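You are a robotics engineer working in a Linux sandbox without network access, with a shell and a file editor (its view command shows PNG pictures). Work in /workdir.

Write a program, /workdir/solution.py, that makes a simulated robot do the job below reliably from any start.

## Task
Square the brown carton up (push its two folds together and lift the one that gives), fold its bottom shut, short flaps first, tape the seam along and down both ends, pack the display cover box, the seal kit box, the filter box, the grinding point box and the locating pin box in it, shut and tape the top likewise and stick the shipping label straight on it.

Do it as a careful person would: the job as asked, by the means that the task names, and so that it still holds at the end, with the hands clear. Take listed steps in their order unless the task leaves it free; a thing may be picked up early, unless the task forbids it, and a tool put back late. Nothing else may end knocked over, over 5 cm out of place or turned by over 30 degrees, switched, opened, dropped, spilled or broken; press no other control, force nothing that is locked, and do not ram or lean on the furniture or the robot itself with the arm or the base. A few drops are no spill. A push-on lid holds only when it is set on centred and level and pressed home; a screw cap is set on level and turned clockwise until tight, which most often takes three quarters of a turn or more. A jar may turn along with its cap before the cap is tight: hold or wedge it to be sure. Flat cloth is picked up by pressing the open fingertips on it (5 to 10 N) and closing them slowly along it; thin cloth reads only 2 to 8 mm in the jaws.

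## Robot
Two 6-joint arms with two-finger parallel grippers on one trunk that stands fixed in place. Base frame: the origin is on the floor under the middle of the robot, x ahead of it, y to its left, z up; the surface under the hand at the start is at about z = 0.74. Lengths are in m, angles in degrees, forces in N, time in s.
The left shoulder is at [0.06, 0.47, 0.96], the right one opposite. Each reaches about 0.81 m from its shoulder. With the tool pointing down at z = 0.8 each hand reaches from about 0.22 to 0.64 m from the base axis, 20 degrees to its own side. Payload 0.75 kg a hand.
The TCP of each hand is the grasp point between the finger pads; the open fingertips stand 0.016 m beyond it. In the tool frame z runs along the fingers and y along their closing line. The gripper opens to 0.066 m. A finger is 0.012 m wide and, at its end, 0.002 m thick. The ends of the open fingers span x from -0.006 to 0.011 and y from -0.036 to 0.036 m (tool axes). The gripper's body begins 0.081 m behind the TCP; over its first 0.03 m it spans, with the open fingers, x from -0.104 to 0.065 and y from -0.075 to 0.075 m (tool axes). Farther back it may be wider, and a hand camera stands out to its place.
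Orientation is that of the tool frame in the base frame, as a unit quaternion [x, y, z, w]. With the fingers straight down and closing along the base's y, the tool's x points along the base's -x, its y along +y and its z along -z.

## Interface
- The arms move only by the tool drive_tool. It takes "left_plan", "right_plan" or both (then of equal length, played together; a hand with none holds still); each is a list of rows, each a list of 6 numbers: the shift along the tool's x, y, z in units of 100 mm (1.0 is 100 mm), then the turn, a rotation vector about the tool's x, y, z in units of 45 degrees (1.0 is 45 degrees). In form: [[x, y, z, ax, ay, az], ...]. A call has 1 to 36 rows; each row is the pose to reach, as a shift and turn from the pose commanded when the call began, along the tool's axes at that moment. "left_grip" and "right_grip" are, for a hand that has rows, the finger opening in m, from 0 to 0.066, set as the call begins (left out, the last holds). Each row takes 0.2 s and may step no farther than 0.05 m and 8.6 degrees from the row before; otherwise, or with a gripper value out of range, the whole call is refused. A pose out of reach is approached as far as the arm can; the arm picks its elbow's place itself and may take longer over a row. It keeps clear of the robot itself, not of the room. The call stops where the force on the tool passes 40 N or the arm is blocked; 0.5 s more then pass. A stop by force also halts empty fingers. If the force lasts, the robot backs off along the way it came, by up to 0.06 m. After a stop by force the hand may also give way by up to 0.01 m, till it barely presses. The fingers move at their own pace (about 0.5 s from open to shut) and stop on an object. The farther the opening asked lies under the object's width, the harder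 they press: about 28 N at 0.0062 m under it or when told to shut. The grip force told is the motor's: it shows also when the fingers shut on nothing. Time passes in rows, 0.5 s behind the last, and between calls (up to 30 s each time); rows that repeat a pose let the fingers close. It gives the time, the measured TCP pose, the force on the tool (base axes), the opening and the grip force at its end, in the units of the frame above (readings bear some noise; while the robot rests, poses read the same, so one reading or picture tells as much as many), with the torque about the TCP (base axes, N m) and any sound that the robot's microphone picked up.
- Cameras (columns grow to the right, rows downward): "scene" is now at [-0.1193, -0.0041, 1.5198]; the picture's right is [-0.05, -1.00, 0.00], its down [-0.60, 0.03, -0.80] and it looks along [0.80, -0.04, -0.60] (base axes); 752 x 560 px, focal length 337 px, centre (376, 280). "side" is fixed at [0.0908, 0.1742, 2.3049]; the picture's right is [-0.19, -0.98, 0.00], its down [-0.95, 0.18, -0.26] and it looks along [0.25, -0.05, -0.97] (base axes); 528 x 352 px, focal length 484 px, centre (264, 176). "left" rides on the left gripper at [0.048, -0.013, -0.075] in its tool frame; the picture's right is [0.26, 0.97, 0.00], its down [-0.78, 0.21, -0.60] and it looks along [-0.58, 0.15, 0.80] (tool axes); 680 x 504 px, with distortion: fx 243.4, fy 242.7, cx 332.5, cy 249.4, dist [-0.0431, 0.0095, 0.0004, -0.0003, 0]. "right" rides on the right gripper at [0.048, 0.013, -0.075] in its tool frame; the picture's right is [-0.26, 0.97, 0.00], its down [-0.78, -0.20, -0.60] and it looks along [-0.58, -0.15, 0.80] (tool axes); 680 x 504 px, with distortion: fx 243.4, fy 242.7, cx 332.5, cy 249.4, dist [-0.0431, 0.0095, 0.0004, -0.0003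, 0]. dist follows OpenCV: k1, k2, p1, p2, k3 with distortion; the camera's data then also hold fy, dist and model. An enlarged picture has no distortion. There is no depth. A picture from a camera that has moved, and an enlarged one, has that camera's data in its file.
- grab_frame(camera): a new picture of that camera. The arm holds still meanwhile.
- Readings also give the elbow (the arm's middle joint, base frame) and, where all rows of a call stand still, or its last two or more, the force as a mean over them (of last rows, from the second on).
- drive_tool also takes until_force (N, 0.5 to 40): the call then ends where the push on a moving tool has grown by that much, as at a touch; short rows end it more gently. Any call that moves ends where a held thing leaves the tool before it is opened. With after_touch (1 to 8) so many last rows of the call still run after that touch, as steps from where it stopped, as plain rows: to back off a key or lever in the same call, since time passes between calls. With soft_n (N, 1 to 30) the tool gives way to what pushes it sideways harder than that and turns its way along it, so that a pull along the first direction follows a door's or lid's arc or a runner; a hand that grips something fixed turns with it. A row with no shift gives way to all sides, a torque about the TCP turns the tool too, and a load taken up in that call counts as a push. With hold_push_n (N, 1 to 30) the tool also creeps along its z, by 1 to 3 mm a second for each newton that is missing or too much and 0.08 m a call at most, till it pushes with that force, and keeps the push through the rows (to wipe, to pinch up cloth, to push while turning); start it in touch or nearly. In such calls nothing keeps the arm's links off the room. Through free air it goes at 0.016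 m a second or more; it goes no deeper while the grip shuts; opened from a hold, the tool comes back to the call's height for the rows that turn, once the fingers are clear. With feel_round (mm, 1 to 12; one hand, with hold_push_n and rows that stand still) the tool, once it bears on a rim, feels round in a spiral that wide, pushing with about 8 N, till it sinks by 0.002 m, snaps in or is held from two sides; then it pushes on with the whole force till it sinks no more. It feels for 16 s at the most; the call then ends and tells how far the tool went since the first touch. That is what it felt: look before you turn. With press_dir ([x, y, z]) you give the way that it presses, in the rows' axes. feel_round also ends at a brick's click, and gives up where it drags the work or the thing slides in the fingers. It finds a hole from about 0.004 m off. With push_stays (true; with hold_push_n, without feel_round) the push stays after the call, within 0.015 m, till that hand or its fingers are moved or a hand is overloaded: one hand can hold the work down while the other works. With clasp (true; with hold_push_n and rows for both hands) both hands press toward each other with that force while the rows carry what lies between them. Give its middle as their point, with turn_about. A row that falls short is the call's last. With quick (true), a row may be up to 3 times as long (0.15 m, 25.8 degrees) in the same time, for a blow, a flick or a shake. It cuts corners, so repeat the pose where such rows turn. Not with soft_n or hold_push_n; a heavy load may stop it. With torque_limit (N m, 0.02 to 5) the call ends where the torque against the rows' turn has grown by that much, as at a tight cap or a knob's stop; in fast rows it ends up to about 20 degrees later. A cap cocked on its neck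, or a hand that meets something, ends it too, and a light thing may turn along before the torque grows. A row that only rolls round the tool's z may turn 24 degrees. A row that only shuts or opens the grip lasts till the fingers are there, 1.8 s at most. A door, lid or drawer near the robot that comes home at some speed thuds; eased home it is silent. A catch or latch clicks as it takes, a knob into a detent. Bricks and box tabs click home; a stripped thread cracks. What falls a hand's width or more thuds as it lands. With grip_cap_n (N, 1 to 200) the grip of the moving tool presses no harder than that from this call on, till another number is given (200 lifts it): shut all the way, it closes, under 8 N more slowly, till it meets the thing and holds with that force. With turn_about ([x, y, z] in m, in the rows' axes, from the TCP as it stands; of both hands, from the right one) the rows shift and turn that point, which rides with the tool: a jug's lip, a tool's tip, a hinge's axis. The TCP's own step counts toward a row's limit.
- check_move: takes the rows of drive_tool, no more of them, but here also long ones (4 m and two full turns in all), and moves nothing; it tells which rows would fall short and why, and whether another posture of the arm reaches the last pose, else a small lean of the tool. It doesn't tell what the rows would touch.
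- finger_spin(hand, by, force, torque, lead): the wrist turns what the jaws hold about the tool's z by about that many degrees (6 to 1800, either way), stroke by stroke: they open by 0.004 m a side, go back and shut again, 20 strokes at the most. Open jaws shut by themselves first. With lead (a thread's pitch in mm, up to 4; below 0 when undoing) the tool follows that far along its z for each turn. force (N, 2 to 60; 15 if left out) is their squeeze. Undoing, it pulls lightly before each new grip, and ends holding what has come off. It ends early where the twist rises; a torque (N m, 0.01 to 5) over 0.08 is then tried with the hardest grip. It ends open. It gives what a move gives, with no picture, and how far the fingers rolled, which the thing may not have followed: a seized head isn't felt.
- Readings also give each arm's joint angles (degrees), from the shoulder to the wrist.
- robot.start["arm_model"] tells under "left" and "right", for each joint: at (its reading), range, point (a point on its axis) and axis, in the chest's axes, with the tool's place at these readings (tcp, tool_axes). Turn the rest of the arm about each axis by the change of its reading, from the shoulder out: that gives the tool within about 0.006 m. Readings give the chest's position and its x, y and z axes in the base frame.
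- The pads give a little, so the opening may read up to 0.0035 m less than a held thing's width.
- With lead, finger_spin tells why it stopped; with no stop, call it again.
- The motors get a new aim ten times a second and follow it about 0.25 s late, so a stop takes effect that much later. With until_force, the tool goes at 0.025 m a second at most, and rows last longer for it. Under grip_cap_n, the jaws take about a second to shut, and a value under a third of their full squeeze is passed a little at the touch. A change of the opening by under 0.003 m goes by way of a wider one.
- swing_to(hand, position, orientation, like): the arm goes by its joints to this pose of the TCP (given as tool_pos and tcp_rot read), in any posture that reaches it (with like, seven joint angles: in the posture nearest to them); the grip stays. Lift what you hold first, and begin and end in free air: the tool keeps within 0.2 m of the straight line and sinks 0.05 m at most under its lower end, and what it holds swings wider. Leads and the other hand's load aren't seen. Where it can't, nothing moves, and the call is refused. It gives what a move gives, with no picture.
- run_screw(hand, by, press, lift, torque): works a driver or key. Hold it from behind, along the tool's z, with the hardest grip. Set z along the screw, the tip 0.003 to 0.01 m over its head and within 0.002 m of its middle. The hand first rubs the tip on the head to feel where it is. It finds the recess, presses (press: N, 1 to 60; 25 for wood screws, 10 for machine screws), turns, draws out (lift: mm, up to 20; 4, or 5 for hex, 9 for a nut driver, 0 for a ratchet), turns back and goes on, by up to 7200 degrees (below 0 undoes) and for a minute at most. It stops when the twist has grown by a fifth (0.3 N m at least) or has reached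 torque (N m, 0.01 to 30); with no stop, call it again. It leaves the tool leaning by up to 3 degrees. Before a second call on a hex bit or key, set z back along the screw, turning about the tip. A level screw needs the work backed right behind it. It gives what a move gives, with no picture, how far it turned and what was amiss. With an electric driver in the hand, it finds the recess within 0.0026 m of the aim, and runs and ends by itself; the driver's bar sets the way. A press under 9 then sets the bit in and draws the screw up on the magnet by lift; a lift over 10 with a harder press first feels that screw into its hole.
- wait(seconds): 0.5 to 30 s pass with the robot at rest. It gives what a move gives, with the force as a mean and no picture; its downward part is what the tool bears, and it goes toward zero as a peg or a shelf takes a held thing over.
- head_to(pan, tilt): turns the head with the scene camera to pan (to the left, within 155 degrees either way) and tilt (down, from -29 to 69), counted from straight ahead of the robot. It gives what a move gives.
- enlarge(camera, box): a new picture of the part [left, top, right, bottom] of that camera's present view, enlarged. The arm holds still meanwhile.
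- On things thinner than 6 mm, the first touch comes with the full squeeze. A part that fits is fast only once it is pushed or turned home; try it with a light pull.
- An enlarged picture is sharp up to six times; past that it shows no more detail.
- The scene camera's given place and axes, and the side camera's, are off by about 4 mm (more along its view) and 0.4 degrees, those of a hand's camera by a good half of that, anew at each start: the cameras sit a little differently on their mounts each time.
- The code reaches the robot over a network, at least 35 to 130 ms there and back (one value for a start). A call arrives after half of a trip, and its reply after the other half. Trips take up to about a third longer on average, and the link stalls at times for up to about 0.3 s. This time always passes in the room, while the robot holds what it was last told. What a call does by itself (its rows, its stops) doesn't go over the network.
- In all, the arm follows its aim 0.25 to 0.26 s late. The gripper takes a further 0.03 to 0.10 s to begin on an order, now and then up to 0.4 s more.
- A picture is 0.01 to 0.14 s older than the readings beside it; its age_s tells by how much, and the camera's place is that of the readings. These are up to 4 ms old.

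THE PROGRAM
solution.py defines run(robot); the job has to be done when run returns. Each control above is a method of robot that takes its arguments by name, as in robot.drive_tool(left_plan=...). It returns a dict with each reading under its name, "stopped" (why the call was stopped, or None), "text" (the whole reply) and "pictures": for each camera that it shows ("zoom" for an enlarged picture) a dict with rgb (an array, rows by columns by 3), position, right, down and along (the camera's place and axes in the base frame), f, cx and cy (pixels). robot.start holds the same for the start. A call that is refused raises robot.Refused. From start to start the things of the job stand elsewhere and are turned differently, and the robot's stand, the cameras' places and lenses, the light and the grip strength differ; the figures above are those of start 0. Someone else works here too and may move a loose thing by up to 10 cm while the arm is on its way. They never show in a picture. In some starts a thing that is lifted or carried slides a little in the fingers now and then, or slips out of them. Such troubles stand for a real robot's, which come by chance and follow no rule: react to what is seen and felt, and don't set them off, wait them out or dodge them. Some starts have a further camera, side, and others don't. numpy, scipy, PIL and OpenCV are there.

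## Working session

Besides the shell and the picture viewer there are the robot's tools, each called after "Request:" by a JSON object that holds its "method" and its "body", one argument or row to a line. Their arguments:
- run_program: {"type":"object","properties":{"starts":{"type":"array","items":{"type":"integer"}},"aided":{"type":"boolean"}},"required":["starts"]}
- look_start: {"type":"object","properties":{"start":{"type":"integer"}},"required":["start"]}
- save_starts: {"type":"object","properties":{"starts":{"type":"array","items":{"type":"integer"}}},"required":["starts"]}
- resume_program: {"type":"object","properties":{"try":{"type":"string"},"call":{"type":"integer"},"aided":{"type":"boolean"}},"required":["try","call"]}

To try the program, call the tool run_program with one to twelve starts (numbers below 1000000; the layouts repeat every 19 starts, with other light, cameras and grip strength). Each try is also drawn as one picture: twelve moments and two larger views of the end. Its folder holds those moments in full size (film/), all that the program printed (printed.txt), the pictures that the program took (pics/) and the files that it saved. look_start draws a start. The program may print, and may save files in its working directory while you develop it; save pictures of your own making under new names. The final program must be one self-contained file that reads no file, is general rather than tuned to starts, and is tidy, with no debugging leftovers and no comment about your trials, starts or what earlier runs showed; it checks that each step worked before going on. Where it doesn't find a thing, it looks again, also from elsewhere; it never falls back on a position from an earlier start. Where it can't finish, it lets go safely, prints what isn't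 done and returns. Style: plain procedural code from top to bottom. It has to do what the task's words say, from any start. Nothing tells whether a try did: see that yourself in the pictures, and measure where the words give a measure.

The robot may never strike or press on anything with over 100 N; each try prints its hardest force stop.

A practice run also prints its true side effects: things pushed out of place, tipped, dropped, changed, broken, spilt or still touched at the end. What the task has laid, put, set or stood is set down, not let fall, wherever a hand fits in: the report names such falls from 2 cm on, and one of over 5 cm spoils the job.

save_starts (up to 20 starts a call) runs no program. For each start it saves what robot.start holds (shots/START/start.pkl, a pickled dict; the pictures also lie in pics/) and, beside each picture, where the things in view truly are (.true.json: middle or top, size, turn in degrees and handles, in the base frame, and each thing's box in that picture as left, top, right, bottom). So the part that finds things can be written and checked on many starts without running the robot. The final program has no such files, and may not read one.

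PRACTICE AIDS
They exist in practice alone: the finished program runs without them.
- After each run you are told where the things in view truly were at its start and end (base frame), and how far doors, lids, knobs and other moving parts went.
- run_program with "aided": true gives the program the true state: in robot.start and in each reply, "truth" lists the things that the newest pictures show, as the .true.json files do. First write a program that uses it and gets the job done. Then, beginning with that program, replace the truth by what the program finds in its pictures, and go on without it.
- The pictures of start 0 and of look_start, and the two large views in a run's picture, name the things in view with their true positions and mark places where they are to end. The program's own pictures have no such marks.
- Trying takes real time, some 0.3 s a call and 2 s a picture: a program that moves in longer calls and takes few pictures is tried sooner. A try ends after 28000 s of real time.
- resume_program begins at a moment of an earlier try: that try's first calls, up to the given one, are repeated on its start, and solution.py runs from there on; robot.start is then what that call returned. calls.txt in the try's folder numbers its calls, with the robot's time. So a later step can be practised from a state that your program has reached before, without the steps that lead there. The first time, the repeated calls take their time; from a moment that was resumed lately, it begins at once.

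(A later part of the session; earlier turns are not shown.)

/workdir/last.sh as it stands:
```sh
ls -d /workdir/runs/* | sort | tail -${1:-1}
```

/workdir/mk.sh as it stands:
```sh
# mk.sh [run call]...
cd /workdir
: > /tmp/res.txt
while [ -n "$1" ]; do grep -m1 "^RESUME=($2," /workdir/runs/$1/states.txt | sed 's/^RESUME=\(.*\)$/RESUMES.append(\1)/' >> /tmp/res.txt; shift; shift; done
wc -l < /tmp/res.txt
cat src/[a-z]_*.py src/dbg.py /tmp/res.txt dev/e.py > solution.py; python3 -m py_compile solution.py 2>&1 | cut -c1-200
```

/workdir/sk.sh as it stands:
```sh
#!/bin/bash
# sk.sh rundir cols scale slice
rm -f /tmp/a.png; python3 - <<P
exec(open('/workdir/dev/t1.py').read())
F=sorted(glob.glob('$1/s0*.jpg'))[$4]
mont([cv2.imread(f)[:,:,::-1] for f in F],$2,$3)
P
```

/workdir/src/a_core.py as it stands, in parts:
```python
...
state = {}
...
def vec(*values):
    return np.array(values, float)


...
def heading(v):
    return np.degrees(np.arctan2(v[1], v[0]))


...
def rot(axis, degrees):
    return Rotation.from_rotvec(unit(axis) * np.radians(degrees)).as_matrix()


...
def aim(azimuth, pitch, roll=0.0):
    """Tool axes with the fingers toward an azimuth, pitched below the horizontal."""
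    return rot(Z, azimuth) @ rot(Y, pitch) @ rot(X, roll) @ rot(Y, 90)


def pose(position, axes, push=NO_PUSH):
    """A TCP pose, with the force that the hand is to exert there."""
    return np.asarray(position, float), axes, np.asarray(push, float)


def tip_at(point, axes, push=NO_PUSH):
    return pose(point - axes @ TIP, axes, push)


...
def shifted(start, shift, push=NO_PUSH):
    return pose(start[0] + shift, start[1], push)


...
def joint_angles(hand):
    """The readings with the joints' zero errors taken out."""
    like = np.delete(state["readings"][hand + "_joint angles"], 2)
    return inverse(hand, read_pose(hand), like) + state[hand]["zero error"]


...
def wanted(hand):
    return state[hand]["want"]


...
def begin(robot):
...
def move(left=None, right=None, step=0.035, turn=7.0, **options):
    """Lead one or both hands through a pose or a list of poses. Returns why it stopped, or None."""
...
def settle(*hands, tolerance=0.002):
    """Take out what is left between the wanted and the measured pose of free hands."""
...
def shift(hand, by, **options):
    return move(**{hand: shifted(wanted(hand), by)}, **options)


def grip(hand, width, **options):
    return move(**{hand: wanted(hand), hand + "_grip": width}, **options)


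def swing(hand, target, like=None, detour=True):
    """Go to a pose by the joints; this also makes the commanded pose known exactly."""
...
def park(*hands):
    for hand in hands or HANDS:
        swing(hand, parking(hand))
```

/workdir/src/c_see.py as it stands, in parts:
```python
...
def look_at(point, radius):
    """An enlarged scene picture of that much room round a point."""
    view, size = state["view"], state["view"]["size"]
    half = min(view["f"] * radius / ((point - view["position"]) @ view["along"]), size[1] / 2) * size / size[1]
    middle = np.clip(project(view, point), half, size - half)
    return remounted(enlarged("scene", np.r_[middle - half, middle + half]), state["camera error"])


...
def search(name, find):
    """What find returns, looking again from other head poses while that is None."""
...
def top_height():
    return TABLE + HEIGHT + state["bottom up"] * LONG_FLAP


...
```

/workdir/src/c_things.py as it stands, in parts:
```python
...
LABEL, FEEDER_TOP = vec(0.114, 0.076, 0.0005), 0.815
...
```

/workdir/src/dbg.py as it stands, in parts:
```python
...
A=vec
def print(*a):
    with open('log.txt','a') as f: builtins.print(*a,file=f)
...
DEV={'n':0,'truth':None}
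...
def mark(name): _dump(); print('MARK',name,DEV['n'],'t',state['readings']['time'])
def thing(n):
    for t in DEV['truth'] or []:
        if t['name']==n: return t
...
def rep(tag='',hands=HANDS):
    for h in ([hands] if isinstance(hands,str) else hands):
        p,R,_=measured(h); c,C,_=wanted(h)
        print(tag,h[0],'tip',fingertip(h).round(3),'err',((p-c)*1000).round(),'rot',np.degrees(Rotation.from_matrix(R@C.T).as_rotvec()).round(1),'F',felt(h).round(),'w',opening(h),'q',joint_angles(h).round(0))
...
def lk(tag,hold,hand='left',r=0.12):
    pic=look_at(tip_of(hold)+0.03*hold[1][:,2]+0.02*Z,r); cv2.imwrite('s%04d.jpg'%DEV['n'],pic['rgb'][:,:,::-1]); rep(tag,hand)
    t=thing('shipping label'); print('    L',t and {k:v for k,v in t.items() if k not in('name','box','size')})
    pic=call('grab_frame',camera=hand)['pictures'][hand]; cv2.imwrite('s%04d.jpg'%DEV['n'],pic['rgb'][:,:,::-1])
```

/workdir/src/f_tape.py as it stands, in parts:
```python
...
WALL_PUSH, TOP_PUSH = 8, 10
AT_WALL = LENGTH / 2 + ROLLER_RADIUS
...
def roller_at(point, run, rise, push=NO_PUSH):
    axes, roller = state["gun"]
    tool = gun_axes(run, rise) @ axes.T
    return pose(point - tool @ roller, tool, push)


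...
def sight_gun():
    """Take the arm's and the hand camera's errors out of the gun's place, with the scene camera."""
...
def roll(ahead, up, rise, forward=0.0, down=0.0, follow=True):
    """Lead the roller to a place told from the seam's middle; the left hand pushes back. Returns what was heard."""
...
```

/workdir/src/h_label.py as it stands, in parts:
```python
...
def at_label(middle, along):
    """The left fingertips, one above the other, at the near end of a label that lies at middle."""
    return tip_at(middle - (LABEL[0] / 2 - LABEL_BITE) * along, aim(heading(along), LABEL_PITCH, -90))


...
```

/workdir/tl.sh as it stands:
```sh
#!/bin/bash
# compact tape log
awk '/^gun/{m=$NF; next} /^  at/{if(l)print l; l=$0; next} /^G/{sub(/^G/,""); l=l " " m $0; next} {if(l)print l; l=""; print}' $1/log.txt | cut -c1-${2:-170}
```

```bash
cd /workdir; ./tl.sh $(./last.sh) 120 | tail -18; ./sk.sh $(./last.sh) 1 1.0 "-1:"
```

```text
  at 126 -6 -> 112 -4  0.27 h 113 3 -7 r30 y-0 n-1 | 130 8 -14 r36 y-1 n0 | tw-1 dr38
  at 126 -6 -> 110 -5  0.26 h 112 3 -8 r30 y0 n-1 | 128 9 -13 r35 y-1 n-0 | tw1 dr37
  at 126 -6 -> 110 -4 rip 0.25 h 114 12 -8 r31 y3 n-0 | 130 10 -13 r36 y1 n-1 | tw3 dr34
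  at 126 -30 -> 113 -25 rip 0.23 h 116 10 -28 r30 y2 n-0 | 129 6 -31 r34 y-1 n-2 | tw5 dr32
  at 126 -40 -> 115 -35  0.22 h 118 11 -37 r30 y2 n-0 | 130 5 -40 r33 y-1 n-3 | tw6 dr29
  at 126 -47 -> 117 -44 rip 0.16 h 117 1 -44 r29 y-1 n-0 | 129 0 -46 r32 y-1 n-4 | tw6 dr29
  at 126 -54 -> 117 -50  0.15 h 117 0 -50 r29 y-1 n-1 | 130 -0 -53 r33 y-1 n-4 | tw6 dr29
  at 126 -61 -> 116 -56  0.16 h 116 0 -56 r29 y-1 n-1 | 131 0 -61 r33 y-1 n-4 | tw6 dr29
  at 126 -68 -> 116 -63  0.17 h 116 0 -63 r29 y-1 n-1 | 130 -0 -66 r33 y-1 n-4 | tw6 dr29
  at 126 -75 -> 116 -70  0.15 h 116 -0 -70 r29 y-1 n-1 | 130 -0 -74 r33 y-1 n-4 | tw6 dr29
  at 126 -82 -> 116 -78  0.14 h 116 0 -78 r29 y-1 n-1 | 130 -0 -81 r33 y-1 n-4 | tw6 dr29
  at 126 -89 -> 116 -85  0.16 h 116 0 -85 r29 y-1 n-1 | 128 2 -87 r32 y-0 n-4 | tw6 dr29
  at 126 -89 -> 116 -85 
  at 126 -89 -> 119 -81 
  at 126 -89 -> 127 -79 
  at 126 -89 -> 136 -75 
  at 160 -89 -> 160 -89 
   220 heard: snap
```

View /tmp/a.png

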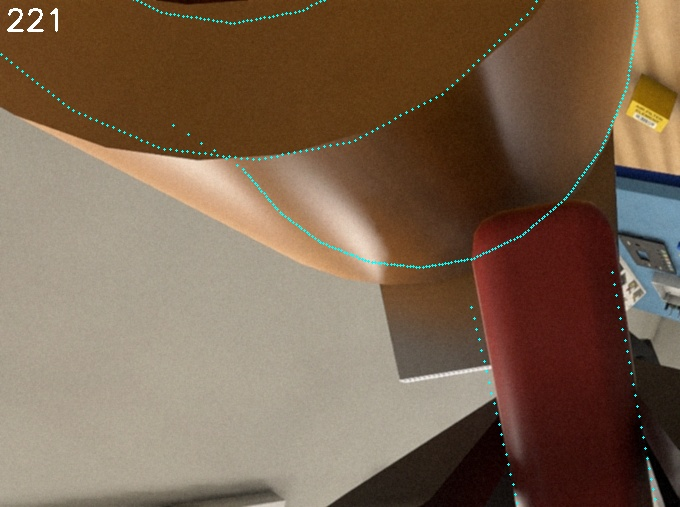

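```bash
cd /workdir; cat > dev/e.py <<'E'
def run(robot):
    begin(robot)
    centre, along = state["carton"]
    ready = roller_at(centre + 0.16 * along + (top_height() + 0.03) * Z, -along, 90)
    move(right=[pose(wanted("right")[0], rot(Z, -100) @ wanted("right")[1]), shifted(ready, -0.1 * Y), ready])
    roll(-0.16, 0.03, 90, follow=False)
    sight_gun()
    roll(-0.145, -0.014, 90)
    settle("right")
    for up in (-14,-14,-19,-24,-29,-34,-39,-44,-49,-54,-59,-49,-39,-29,-19,-9): roll(-AT_WALL, up/1000, 90, WALL_PUSH)
E
./mk.sh 072_start1 376; cp runs/075_start1/s9000.jpg /tmp/a.jpg
```

```text
1
```

Request:
{"method": "resume_program", "body": {
  "try": "072_start1",
  "call": 376,
  "aided": true
}}

```text
start 1: the program ran to its end; ended at 576 s after 38 calls; force stops 0; side effects: pk carton back top is still touched; pk carton front top is still touched; pk gun is still touched; picture: runs/076_start1/film.png
truly, at the start (base frame, m): display cover box middle [0.549, 0.441, 0.752], turned 48.0 degrees; brown carton inside top [0.444, 0.165, 0.818], turned -87.0 degrees; seal kit box middle [0.703, 0.211, 0.752], turned 19.0 degrees; filter box middle [0.455, 0.586, 0.758], turned 146.0 degrees; grinding point box middle [0.44, 0.333, 0.751], turned 132.0 degrees; locating pin box middle [0.478, -0.398, 0.754], turned -130.0 degrees; shipping label middle [0.673, 0.417, 0.815], turned -80.0 degrees; brown carton back bottom flap middle [0.408, 0.013, 0.751], turned to 0.0 degrees (shut 90.0, open 0.0); brown carton front bottom flap middle [0.4, 0.163, 0.742], turned to 0.0 degrees (shut 90.0, open 0.0); brown carton back wall middle [0.497, 0.018, 0.751], turned to 178.0 degrees (shut 90.0, open 0.0); brown carton left bottom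 flap middle [0.402, 0.198, 0.748], turned to 0.0 degrees (shut 90.0, open 0.0); brown carton left wall middle [0.487, 0.202, 0.748], turned to 2.0 degrees (shut 90.0, open 0.0); brown carton back top flap middle [0.585, 0.022, 0.751], turned to 0.0 degrees (shut 90.0, open 0.0); brown carton front top flap middle [0.577, 0.172, 0.742], turned to 0.0 degrees (shut 90.0, open 0.0); brown carton left top flap middle [0.572, 0.207, 0.748], turned to 0.0 degrees (shut 90.0, open 0.0); label feeder middle [0.699, 0.421, 0.777], turned -80.0 degrees
truly, at the end (base frame, m): brown carton middle [0.382, -0.059, 0.792], turned 157.0 degrees; shipping label middle [0.673, 0.417, 0.815], turned -80.0 degrees; brown carton right top flap middle [0.345, 0.037, 0.839], turned to 90.0 degrees (shut 90.0, open 0.0); brown carton back top flap middle [0.432, 0.045, 0.843], turned to 90.3 degrees (shut 90.0, open 0.0); brown carton right wall middle [0.311, 0.053, 0.792], turned to 92.4 degrees (shut 90.0, open 0.0); brown carton front top flap middle [0.396, -0.024, 0.843], turned to 90.3 degrees (shut 90.0, open 0.0); red tape gun middle [0.581, -0.065, 0.975], turned 118.0 degrees; brown carton back wall middle [0.446, 0.08, 0.792], turned to 87.6 degrees (shut 90.0, open 0.0); brown carton left top flap middle [0.483, -0.016, 0.839], turned to 90.4 degrees (shut 90.0, open 0.0); brown carton front bottom flap middle [0.396, -0.024, 0.742], turned to 90.0 degrees (shut 90.0, open 0.0); brown carton left wall middle [0.517, -0.033, 0.792], turned to 92.4 degrees (shut 90.0, open 0.0); leaflet middle [0.925, 0.137, 0.873], turned -92.0 degrees
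truly, parts that move: brown carton back bottom flap turns from 90 (shut) to 0 (open) degrees: 0 at the start, 0 to 0 on the way, 0 at the end; brown carton front bottom flap turns from 90 (shut) to 0 (open) degrees: 0 at the start, 0 to 90 on the way, 90 at the end; brown carton back wall turns from 90 (shut) to 0 (open) degrees: 178 at the start, 87.6 to 178 on the way, 87.6 at the end; brown carton left bottom flap turns from 90 (shut) to 0 (open) degrees: 0 at the start, 0 to 0 on the way, 0 at the end; brown carton left wall turns from 90 (shut) to 0 (open) degrees: 2 at the start, 2 to 92.4 on the way, 92.4 at the end; brown carton back top flap turns from 90 (shut) to 0 (open) degrees: 0 at the start, 0 to 90.3 on the way, 90.3 at the end; brown carton front top flap turns from 90 (shut) to 0 (open) degrees: 0 at the start, 0 to 90.3 on the way, 90.3 at the end; brown carton left top flap turns from 90 (shut) to 0 (open) degrees: 0 at the start, 0 to 90.4 on the way, 90.4 at the end
```

```bash
cd /workdir; ./tl.sh $(./last.sh) 120
```

```text
  at -160 30 -> -156 31  0.25 h -173 -4 21 r85 y-6 n-4 | -159 7 30 r90 y-7 n-3 | tw-7 dr47 0.42 s -170 0 22 r86 y-7 n-4 
  at -145 -14 -> -146 -15  0.3 h -147 3 -17 r89 y-1 n-1 | -134 6 -5 r95 y-1 n-1 | tw-8 dr46
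  at -126 -14 -> -116 -13 rip 0.26 h -124 5 -11 r89 y-2 n-1 | -123 3 -7 r90 y-2 n-2 | tw-12 dr45
  at -126 -14 -> -120 -14  0.27 h -124 -2 -12 r89 y-1 n-2 | -123 -6 -9 r90 y1 n-3 | tw-13 dr45
  at -126 -19 -> -120 -17 rip 0.28 h -122 -2 -16 r90 y-0 n-3 | -124 -3 -16 r90 y1 n-2 | tw-13 dr46
  at -126 -24 -> -121 -22  0.28 h -123 -1 -23 r90 y-0 n-2 | -123 -8 -21 r91 y4 n-2 | tw-14 dr45
  at -126 -29 -> -121 -29  0.28 h -123 -1 -29 r90 y0 n-2 | -123 -8 -27 r91 y4 n-2 | tw-15 dr45
  at -126 -34 -> -121 -34  0.28 h -123 -1 -34 r89 y-0 n-2 | -123 -6 -32 r91 y2 n-2 | tw-16 dr45
  at -126 -39 -> -123 -38 rip 0.28 h -124 -1 -39 r89 y-0 n-1 | -123 -7 -36 r91 y4 n-2 | tw-16 dr45
  at -126 -44 -> -123 -42  0.28 h -125 -1 -43 r90 y0 n-2 | -123 -6 -40 r91 y4 n-2 | tw-16 dr44
  at -126 -49 -> -125 -44  0.28 h -126 -3 -45 r89 y0 n-2 | -124 -6 -42 r91 y4 n-2 | tw-17 dr44
  at -126 -54 -> -125 -51  0.27 h -127 -3 -51 r89 y0 n-2 | -123 -4 -47 r91 y1 n-2 | tw-17 dr44
  at -126 -59 -> -126 -57 snap, rip 0.29 h -128 -2 -57 r89 y0 n-2 | -123 -2 -52 r92 y0 n-2 | tw-17 dr44
  at -126 -49 -> -127 -49 snap, rip 0.29 h -127 -0 -50 r90 y0 n-2 | -123 -3 -44 r92 y2 n-2 | tw-17 dr44
  at -126 -39 -> -127 -42  0.3 h -129 1 -43 r89 y-0 n-2 | -122 -2 -36 r92 y3 n-2 | tw-18 dr43
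  at -126 -29 -> -128 -30 rip 0.3 h -130 1 -30 r89 y-0 n-2 | -122 -2 -23 r92 y2 n-2 | tw-19 dr43
  at -126 -19 -> -129 -21 rip 0.31 h -131 2 -22 r89 y-0 n-1 | -124 3 -14 r92 y-1 n-2 | tw-19 dr43
```

View /tmp/a.jpg

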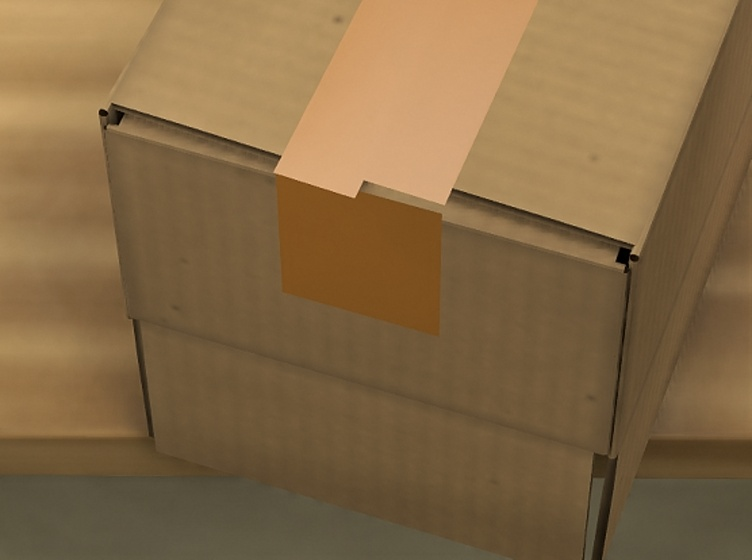

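```bash
cd /workdir; cat > dev/e.py <<'E'
def lk2(tag):
    C,al=state['carton']; pic=look_at(C+0.85*Z+0.03*np.cross(Z,al),0.11); cv2.imwrite('s%04d.jpg'%DEV['n'],pic['rgb'][:,:,::-1]); rep(tag,'left')
    t=thing('shipping label')
    if t: d=A(*t['centre'])-C; print('    L %.0f %.0f'%(1000*d@al,1000*d@np.cross(Z,al)),{k:v for k,v in t.items() if k not in('name','box','size')})
def run(robot):
    begin(robot)
    centre,along=state['carton']; across=np.cross(Z,along)
    end=at_label(centre+0.035*across+(top_height()+0.006)*Z,along)
    swing('left',shifted(end,0.11*Z+0.02*along),joint_angles('left')); settle('left'); lk2('over')
    for up,fw in ((0.07,0.018),(0.052,0.016),(0.035,0.008),(0.015,0.002),(0,0)):
        move(left=shifted(end,up*Z+fw*along),step=0.01); lk2(up)
    mark('laid')
    move(left=shifted(end,0.004*Z),left_grip=0.008); lk2('open')
    for back in (0.01,0.03):
        move(left=shifted(end,0.004*Z-back*along),step=0.006); lk2(back)
    shift('left',0.06*Z); park('left'); lk2('parked')
E
./mk.sh 072_start1 473; tail -2 runs/072_start1/calls.txt;  tail -1 runs/072_start1/states.txt | cut -c1-20
```

```text
0
472 649.9 s enlarge
473 650.0 s grab_frame
RESUME=(472,'gASVvBE
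```

```bash
cd /workdir; cat > src/h_label.py <<'E'


# ---------------------------------------------------------------- the label

LABEL_PITCH, LABEL_BITE = 24, 0.012
WRIST_UP = vec(0, 0, 0, 30, 0, 0)       # the posture with the hand bent up from the forearm


def at_label(middle, along):
    """The left fingertips, one above the other, at the near end of a label that lies at middle."""
    return tip_at(middle - (LABEL[0] / 2 - LABEL_BITE) * along, aim(heading(along), LABEL_PITCH, -90))


def take_label():
    place, along = search("label", find_label)
    hold = at_label(place + (FEEDER_TOP + 0.003) * Z, along)
    swing("left", shifted(hold, 0.06 * (Z - along)), WRIST_UP)
    move(left=shifted(hold, -0.035 * along), left_grip=0.028)
    settle("left")
    move(left=hold, step=0.012)
    grip("left", 0); lk('shut', hold)
    move(left=[shifted(hold, up * Z - back * along) for up, back in ((0.015, 0), (0.04, 0.005), (0.08, 0.02), (0.13, 0.05))], step=0.015)
E
sed -i 's/^    centre,along=state\[.carton.\]; across/    take_label(); mark("label up")\n&/' dev/e.py; ./mk.sh 072_start1 450
```

```text
1
```

Request:
{"method": "resume_program", "body": {
  "try": "072_start1",
  "call": 450,
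  "aided": true
}}

```text
start 1: the program ran to its end; ended at 662 s after 32 calls; force stops 0; side effects: none; picture: runs/077_start1/film.png
truly, at the start (base frame, m): display cover box middle [0.549, 0.441, 0.752], turned 48.0 degrees; brown carton inside top [0.444, 0.165, 0.818], turned -87.0 degrees; seal kit box middle [0.703, 0.211, 0.752], turned 19.0 degrees; filter box middle [0.455, 0.586, 0.758], turned 146.0 degrees; grinding point box middle [0.44, 0.333, 0.751], turned 132.0 degrees; locating pin box middle [0.478, -0.398, 0.754], turned -130.0 degrees; shipping label middle [0.673, 0.417, 0.815], turned -80.0 degrees; brown carton back bottom flap middle [0.408, 0.013, 0.751], turned to 0.0 degrees (shut 90.0, open 0.0); brown carton front bottom flap middle [0.4, 0.163, 0.742], turned to 0.0 degrees (shut 90.0, open 0.0); brown carton back wall middle [0.497, 0.018, 0.751], turned to 178.0 degrees (shut 90.0, open 0.0); brown carton left bottom flap middle [0.402, 0.198, 0.748], turned to 0.0 degrees (shut 90.0, open 0.0); brown carton left wall middle [0.487, 0.202, 0.748], turned to 2.0 degrees (shut 90.0, open 0.0); brown carton back top flap middle [0.585, 0.022, 0.751], turned to 0.0 degrees (shut 90.0, open 0.0); brown carton front top flap middle [0.577, 0.172, 0.742], turned to 0.0 degrees (shut 90.0, open 0.0); brown carton left top flap middle [0.572, 0.207, 0.748], turned to 0.0 degrees (shut 90.0, open 0.0); label feeder middle [0.699, 0.421, 0.777], turned -80.0 degrees
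truly, at the end (base frame, m): brown carton middle [0.382, -0.06, 0.792], turned 157.0 degrees; shipping label middle [0.434, 0.045, 0.845], turned -113.0 degrees; label feeder middle [0.699, 0.421, 0.777], turned -80.0 degrees
truly, parts that move: brown carton back bottom flap turns from 90 (shut) to 0 (open) degrees: 0 at the start, 0 to 0 on the way, 0 at the end; brown carton front bottom flap turns from 90 (shut) to 0 (open) degrees: 0 at the start, 0 to 90 on the way, 90 at the end; brown carton back wall turns from 90 (shut) to 0 (open) degrees: 178 at the start, 87.7 to 178 on the way, 87.7 at the end; brown carton left bottom flap turns from 90 (shut) to 0 (open) degrees: 0 at the start, 0 to 0 on the way, 0 at the end; brown carton left wall turns from 90 (shut) to 0 (open) degrees: 2 at the start, 2 to 92.4 on the way, 92.3 at the end; brown carton back top flap turns from 90 (shut) to 0 (open) degrees: 0 at the start, 0 to 90.3 on the way, 90.3 at the end; brown carton front top flap turns from 90 (shut) to 0 (open) degrees: 0 at the start, 0 to 90.3 on the way, 90.2 at the end; brown carton left top flap turns from 90 (shut) to 0 (open) degrees: 0 at the start, 0 to 90.4 on the way, 90.4 at the end
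```

```bash
cd /workdir; cat $(./last.sh)/log.txt | cut -c1-150; ./sk.sh $(./last.sh) 4 0.62 "-12:"
```

```text
block white [ 0.6675  0.4198 10.5871] 0.7
shut l tip [0.626 0.411 0.823] err [ 3. -0.  5.] rot [ 0.2 -1.1  0. ] F [-12.   1.  11.] w 0.0 q [ 14.  37. 112.  36. -40.  71.]
    L {'centre': [0.677, 0.417, 0.822], 'yaw': -79.0, 'tilt': 0, 'foot_top_z': [0.815, 0.829]}
MARK label up 460 t 644.9
over l tip [0.406 0.055 0.958] err [ 1.  1. -1.] rot [0.2 0.1 0.3] F [-1.  0. -2.] w 0.0 q [ 63.  16. 113.  80. -37.  32.]
    L 15 39 {'centre': [0.444, 0.042, 0.931], 'yaw': -113.0, 'tilt': 38, 'foot_top_z': [0.899, 0.964]}
0.07 l tip [0.405 0.056 0.92 ] err [1. 1. 1.] rot [0.1 0.  0.3] F [ 1. -1.  2.] w 0.0 q [ 64.  20. 115.  71. -39.  43.]
    L 14 39 {'centre': [0.443, 0.043, 0.893], 'yaw': -113.0, 'tilt': 38, 'foot_top_z': [0.861, 0.926]}
0.052 l tip [0.404 0.057 0.902] err [2. 1. 1.] rot [ 0.2 -0.3  0.3] F [ 1. -1.  2.] w 0.0 q [ 64.  23. 116.  68. -41.  48.]
    L 13 40 {'centre': [0.442, 0.044, 0.876], 'yaw': -113.0, 'tilt': 37, 'foot_top_z': [0.844, 0.908]}
0.035 l tip [0.397 0.06  0.885] err [2. 1. 1.] rot [ 0.2 -0.2  0.2] F [ 0. -2.  2.] w 0.0 q [ 65.  25. 117.  65. -42.  52.]
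    L 10 39 {'centre': [0.439, 0.044, 0.868], 'yaw': -113.0, 'tilt': 26, 'foot_top_z': [0.844, 0.891]}
0.015 l tip [0.39  0.061 0.864] err [1. 0. 0.] rot [ 0.1 -0.3  0.2] F [ 1. -0.  3.] w 0.0 q [ 65.  27. 118.  62. -45.  57.]
    L 7 38 {'centre': [0.436, 0.045, 0.858], 'yaw': -113.0, 'tilt': 13, 'foot_top_z': [0.844, 0.871]}
0 l tip [0.39  0.062 0.853] err [ 2. -0.  4.] rot [-0.3 -0.6  0.2] F [-1.  1.  5.] w 0.0 q [ 66.  29. 118.  60. -46.  60.]
    L 7 37 {'centre': [0.436, 0.044, 0.852], 'yaw': -113.0, 'tilt': 1, 'foot_top_z': [0.844, 0.86]}
MARK laid 473 t 653.8
open l tip [0.388 0.062 0.854] err [1. 0. 1.] rot [ 0.4 -0.3  0.1] F [ 2. -3. -5.] w 0.0082 q [ 66.  29. 118.  61. -45.  59.]
    L 5 38 {'centre': [0.434, 0.045, 0.85], 'yaw': -113.0, 'tilt': 5, 'foot_top_z': [0.844, 0.857]}
0.01 l tip [0.381 0.066 0.854] err [ 3. -0.  1.] rot [-0.4 -0.2  0.3] F [ 2. -4. -2.] w 0.0082 q [ 66.  28. 120.  61. -46.  60.]
    L 5 38 {'centre': [0.434, 0.045, 0.845], 'yaw': -113.0, 'tilt': 1, 'foot_top_z': [0.844, 0.846]}
0.03 l tip [0.362 0.073 0.855] err [ 2. -1.  2.] rot [-0.5 -0.1  0.6] F [ 2. -4. -4.] w 0.0082 q [ 69.  27. 123.  63. -48.  61.]
    L 5 38 {'centre': [0.434, 0.045, 0.845], 'yaw': -113.0, 'tilt': 1, 'foot_top_z': [0.844, 0.846]}
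parked l tip [0.355 0.561 1.003] err [-0.  1. -1.] rot [ 0.3  0.2 -0.1] F [ 0. -1. -3.] w 0.0082 q [-17.  -8. 107.  -0.  81. -17.]
    L 5 38 {'centre': [0.434, 0.045, 0.845], 'yaw': -113.0, 'tilt': 1, 'foot_top_z': [0.844, 0.846]}
```

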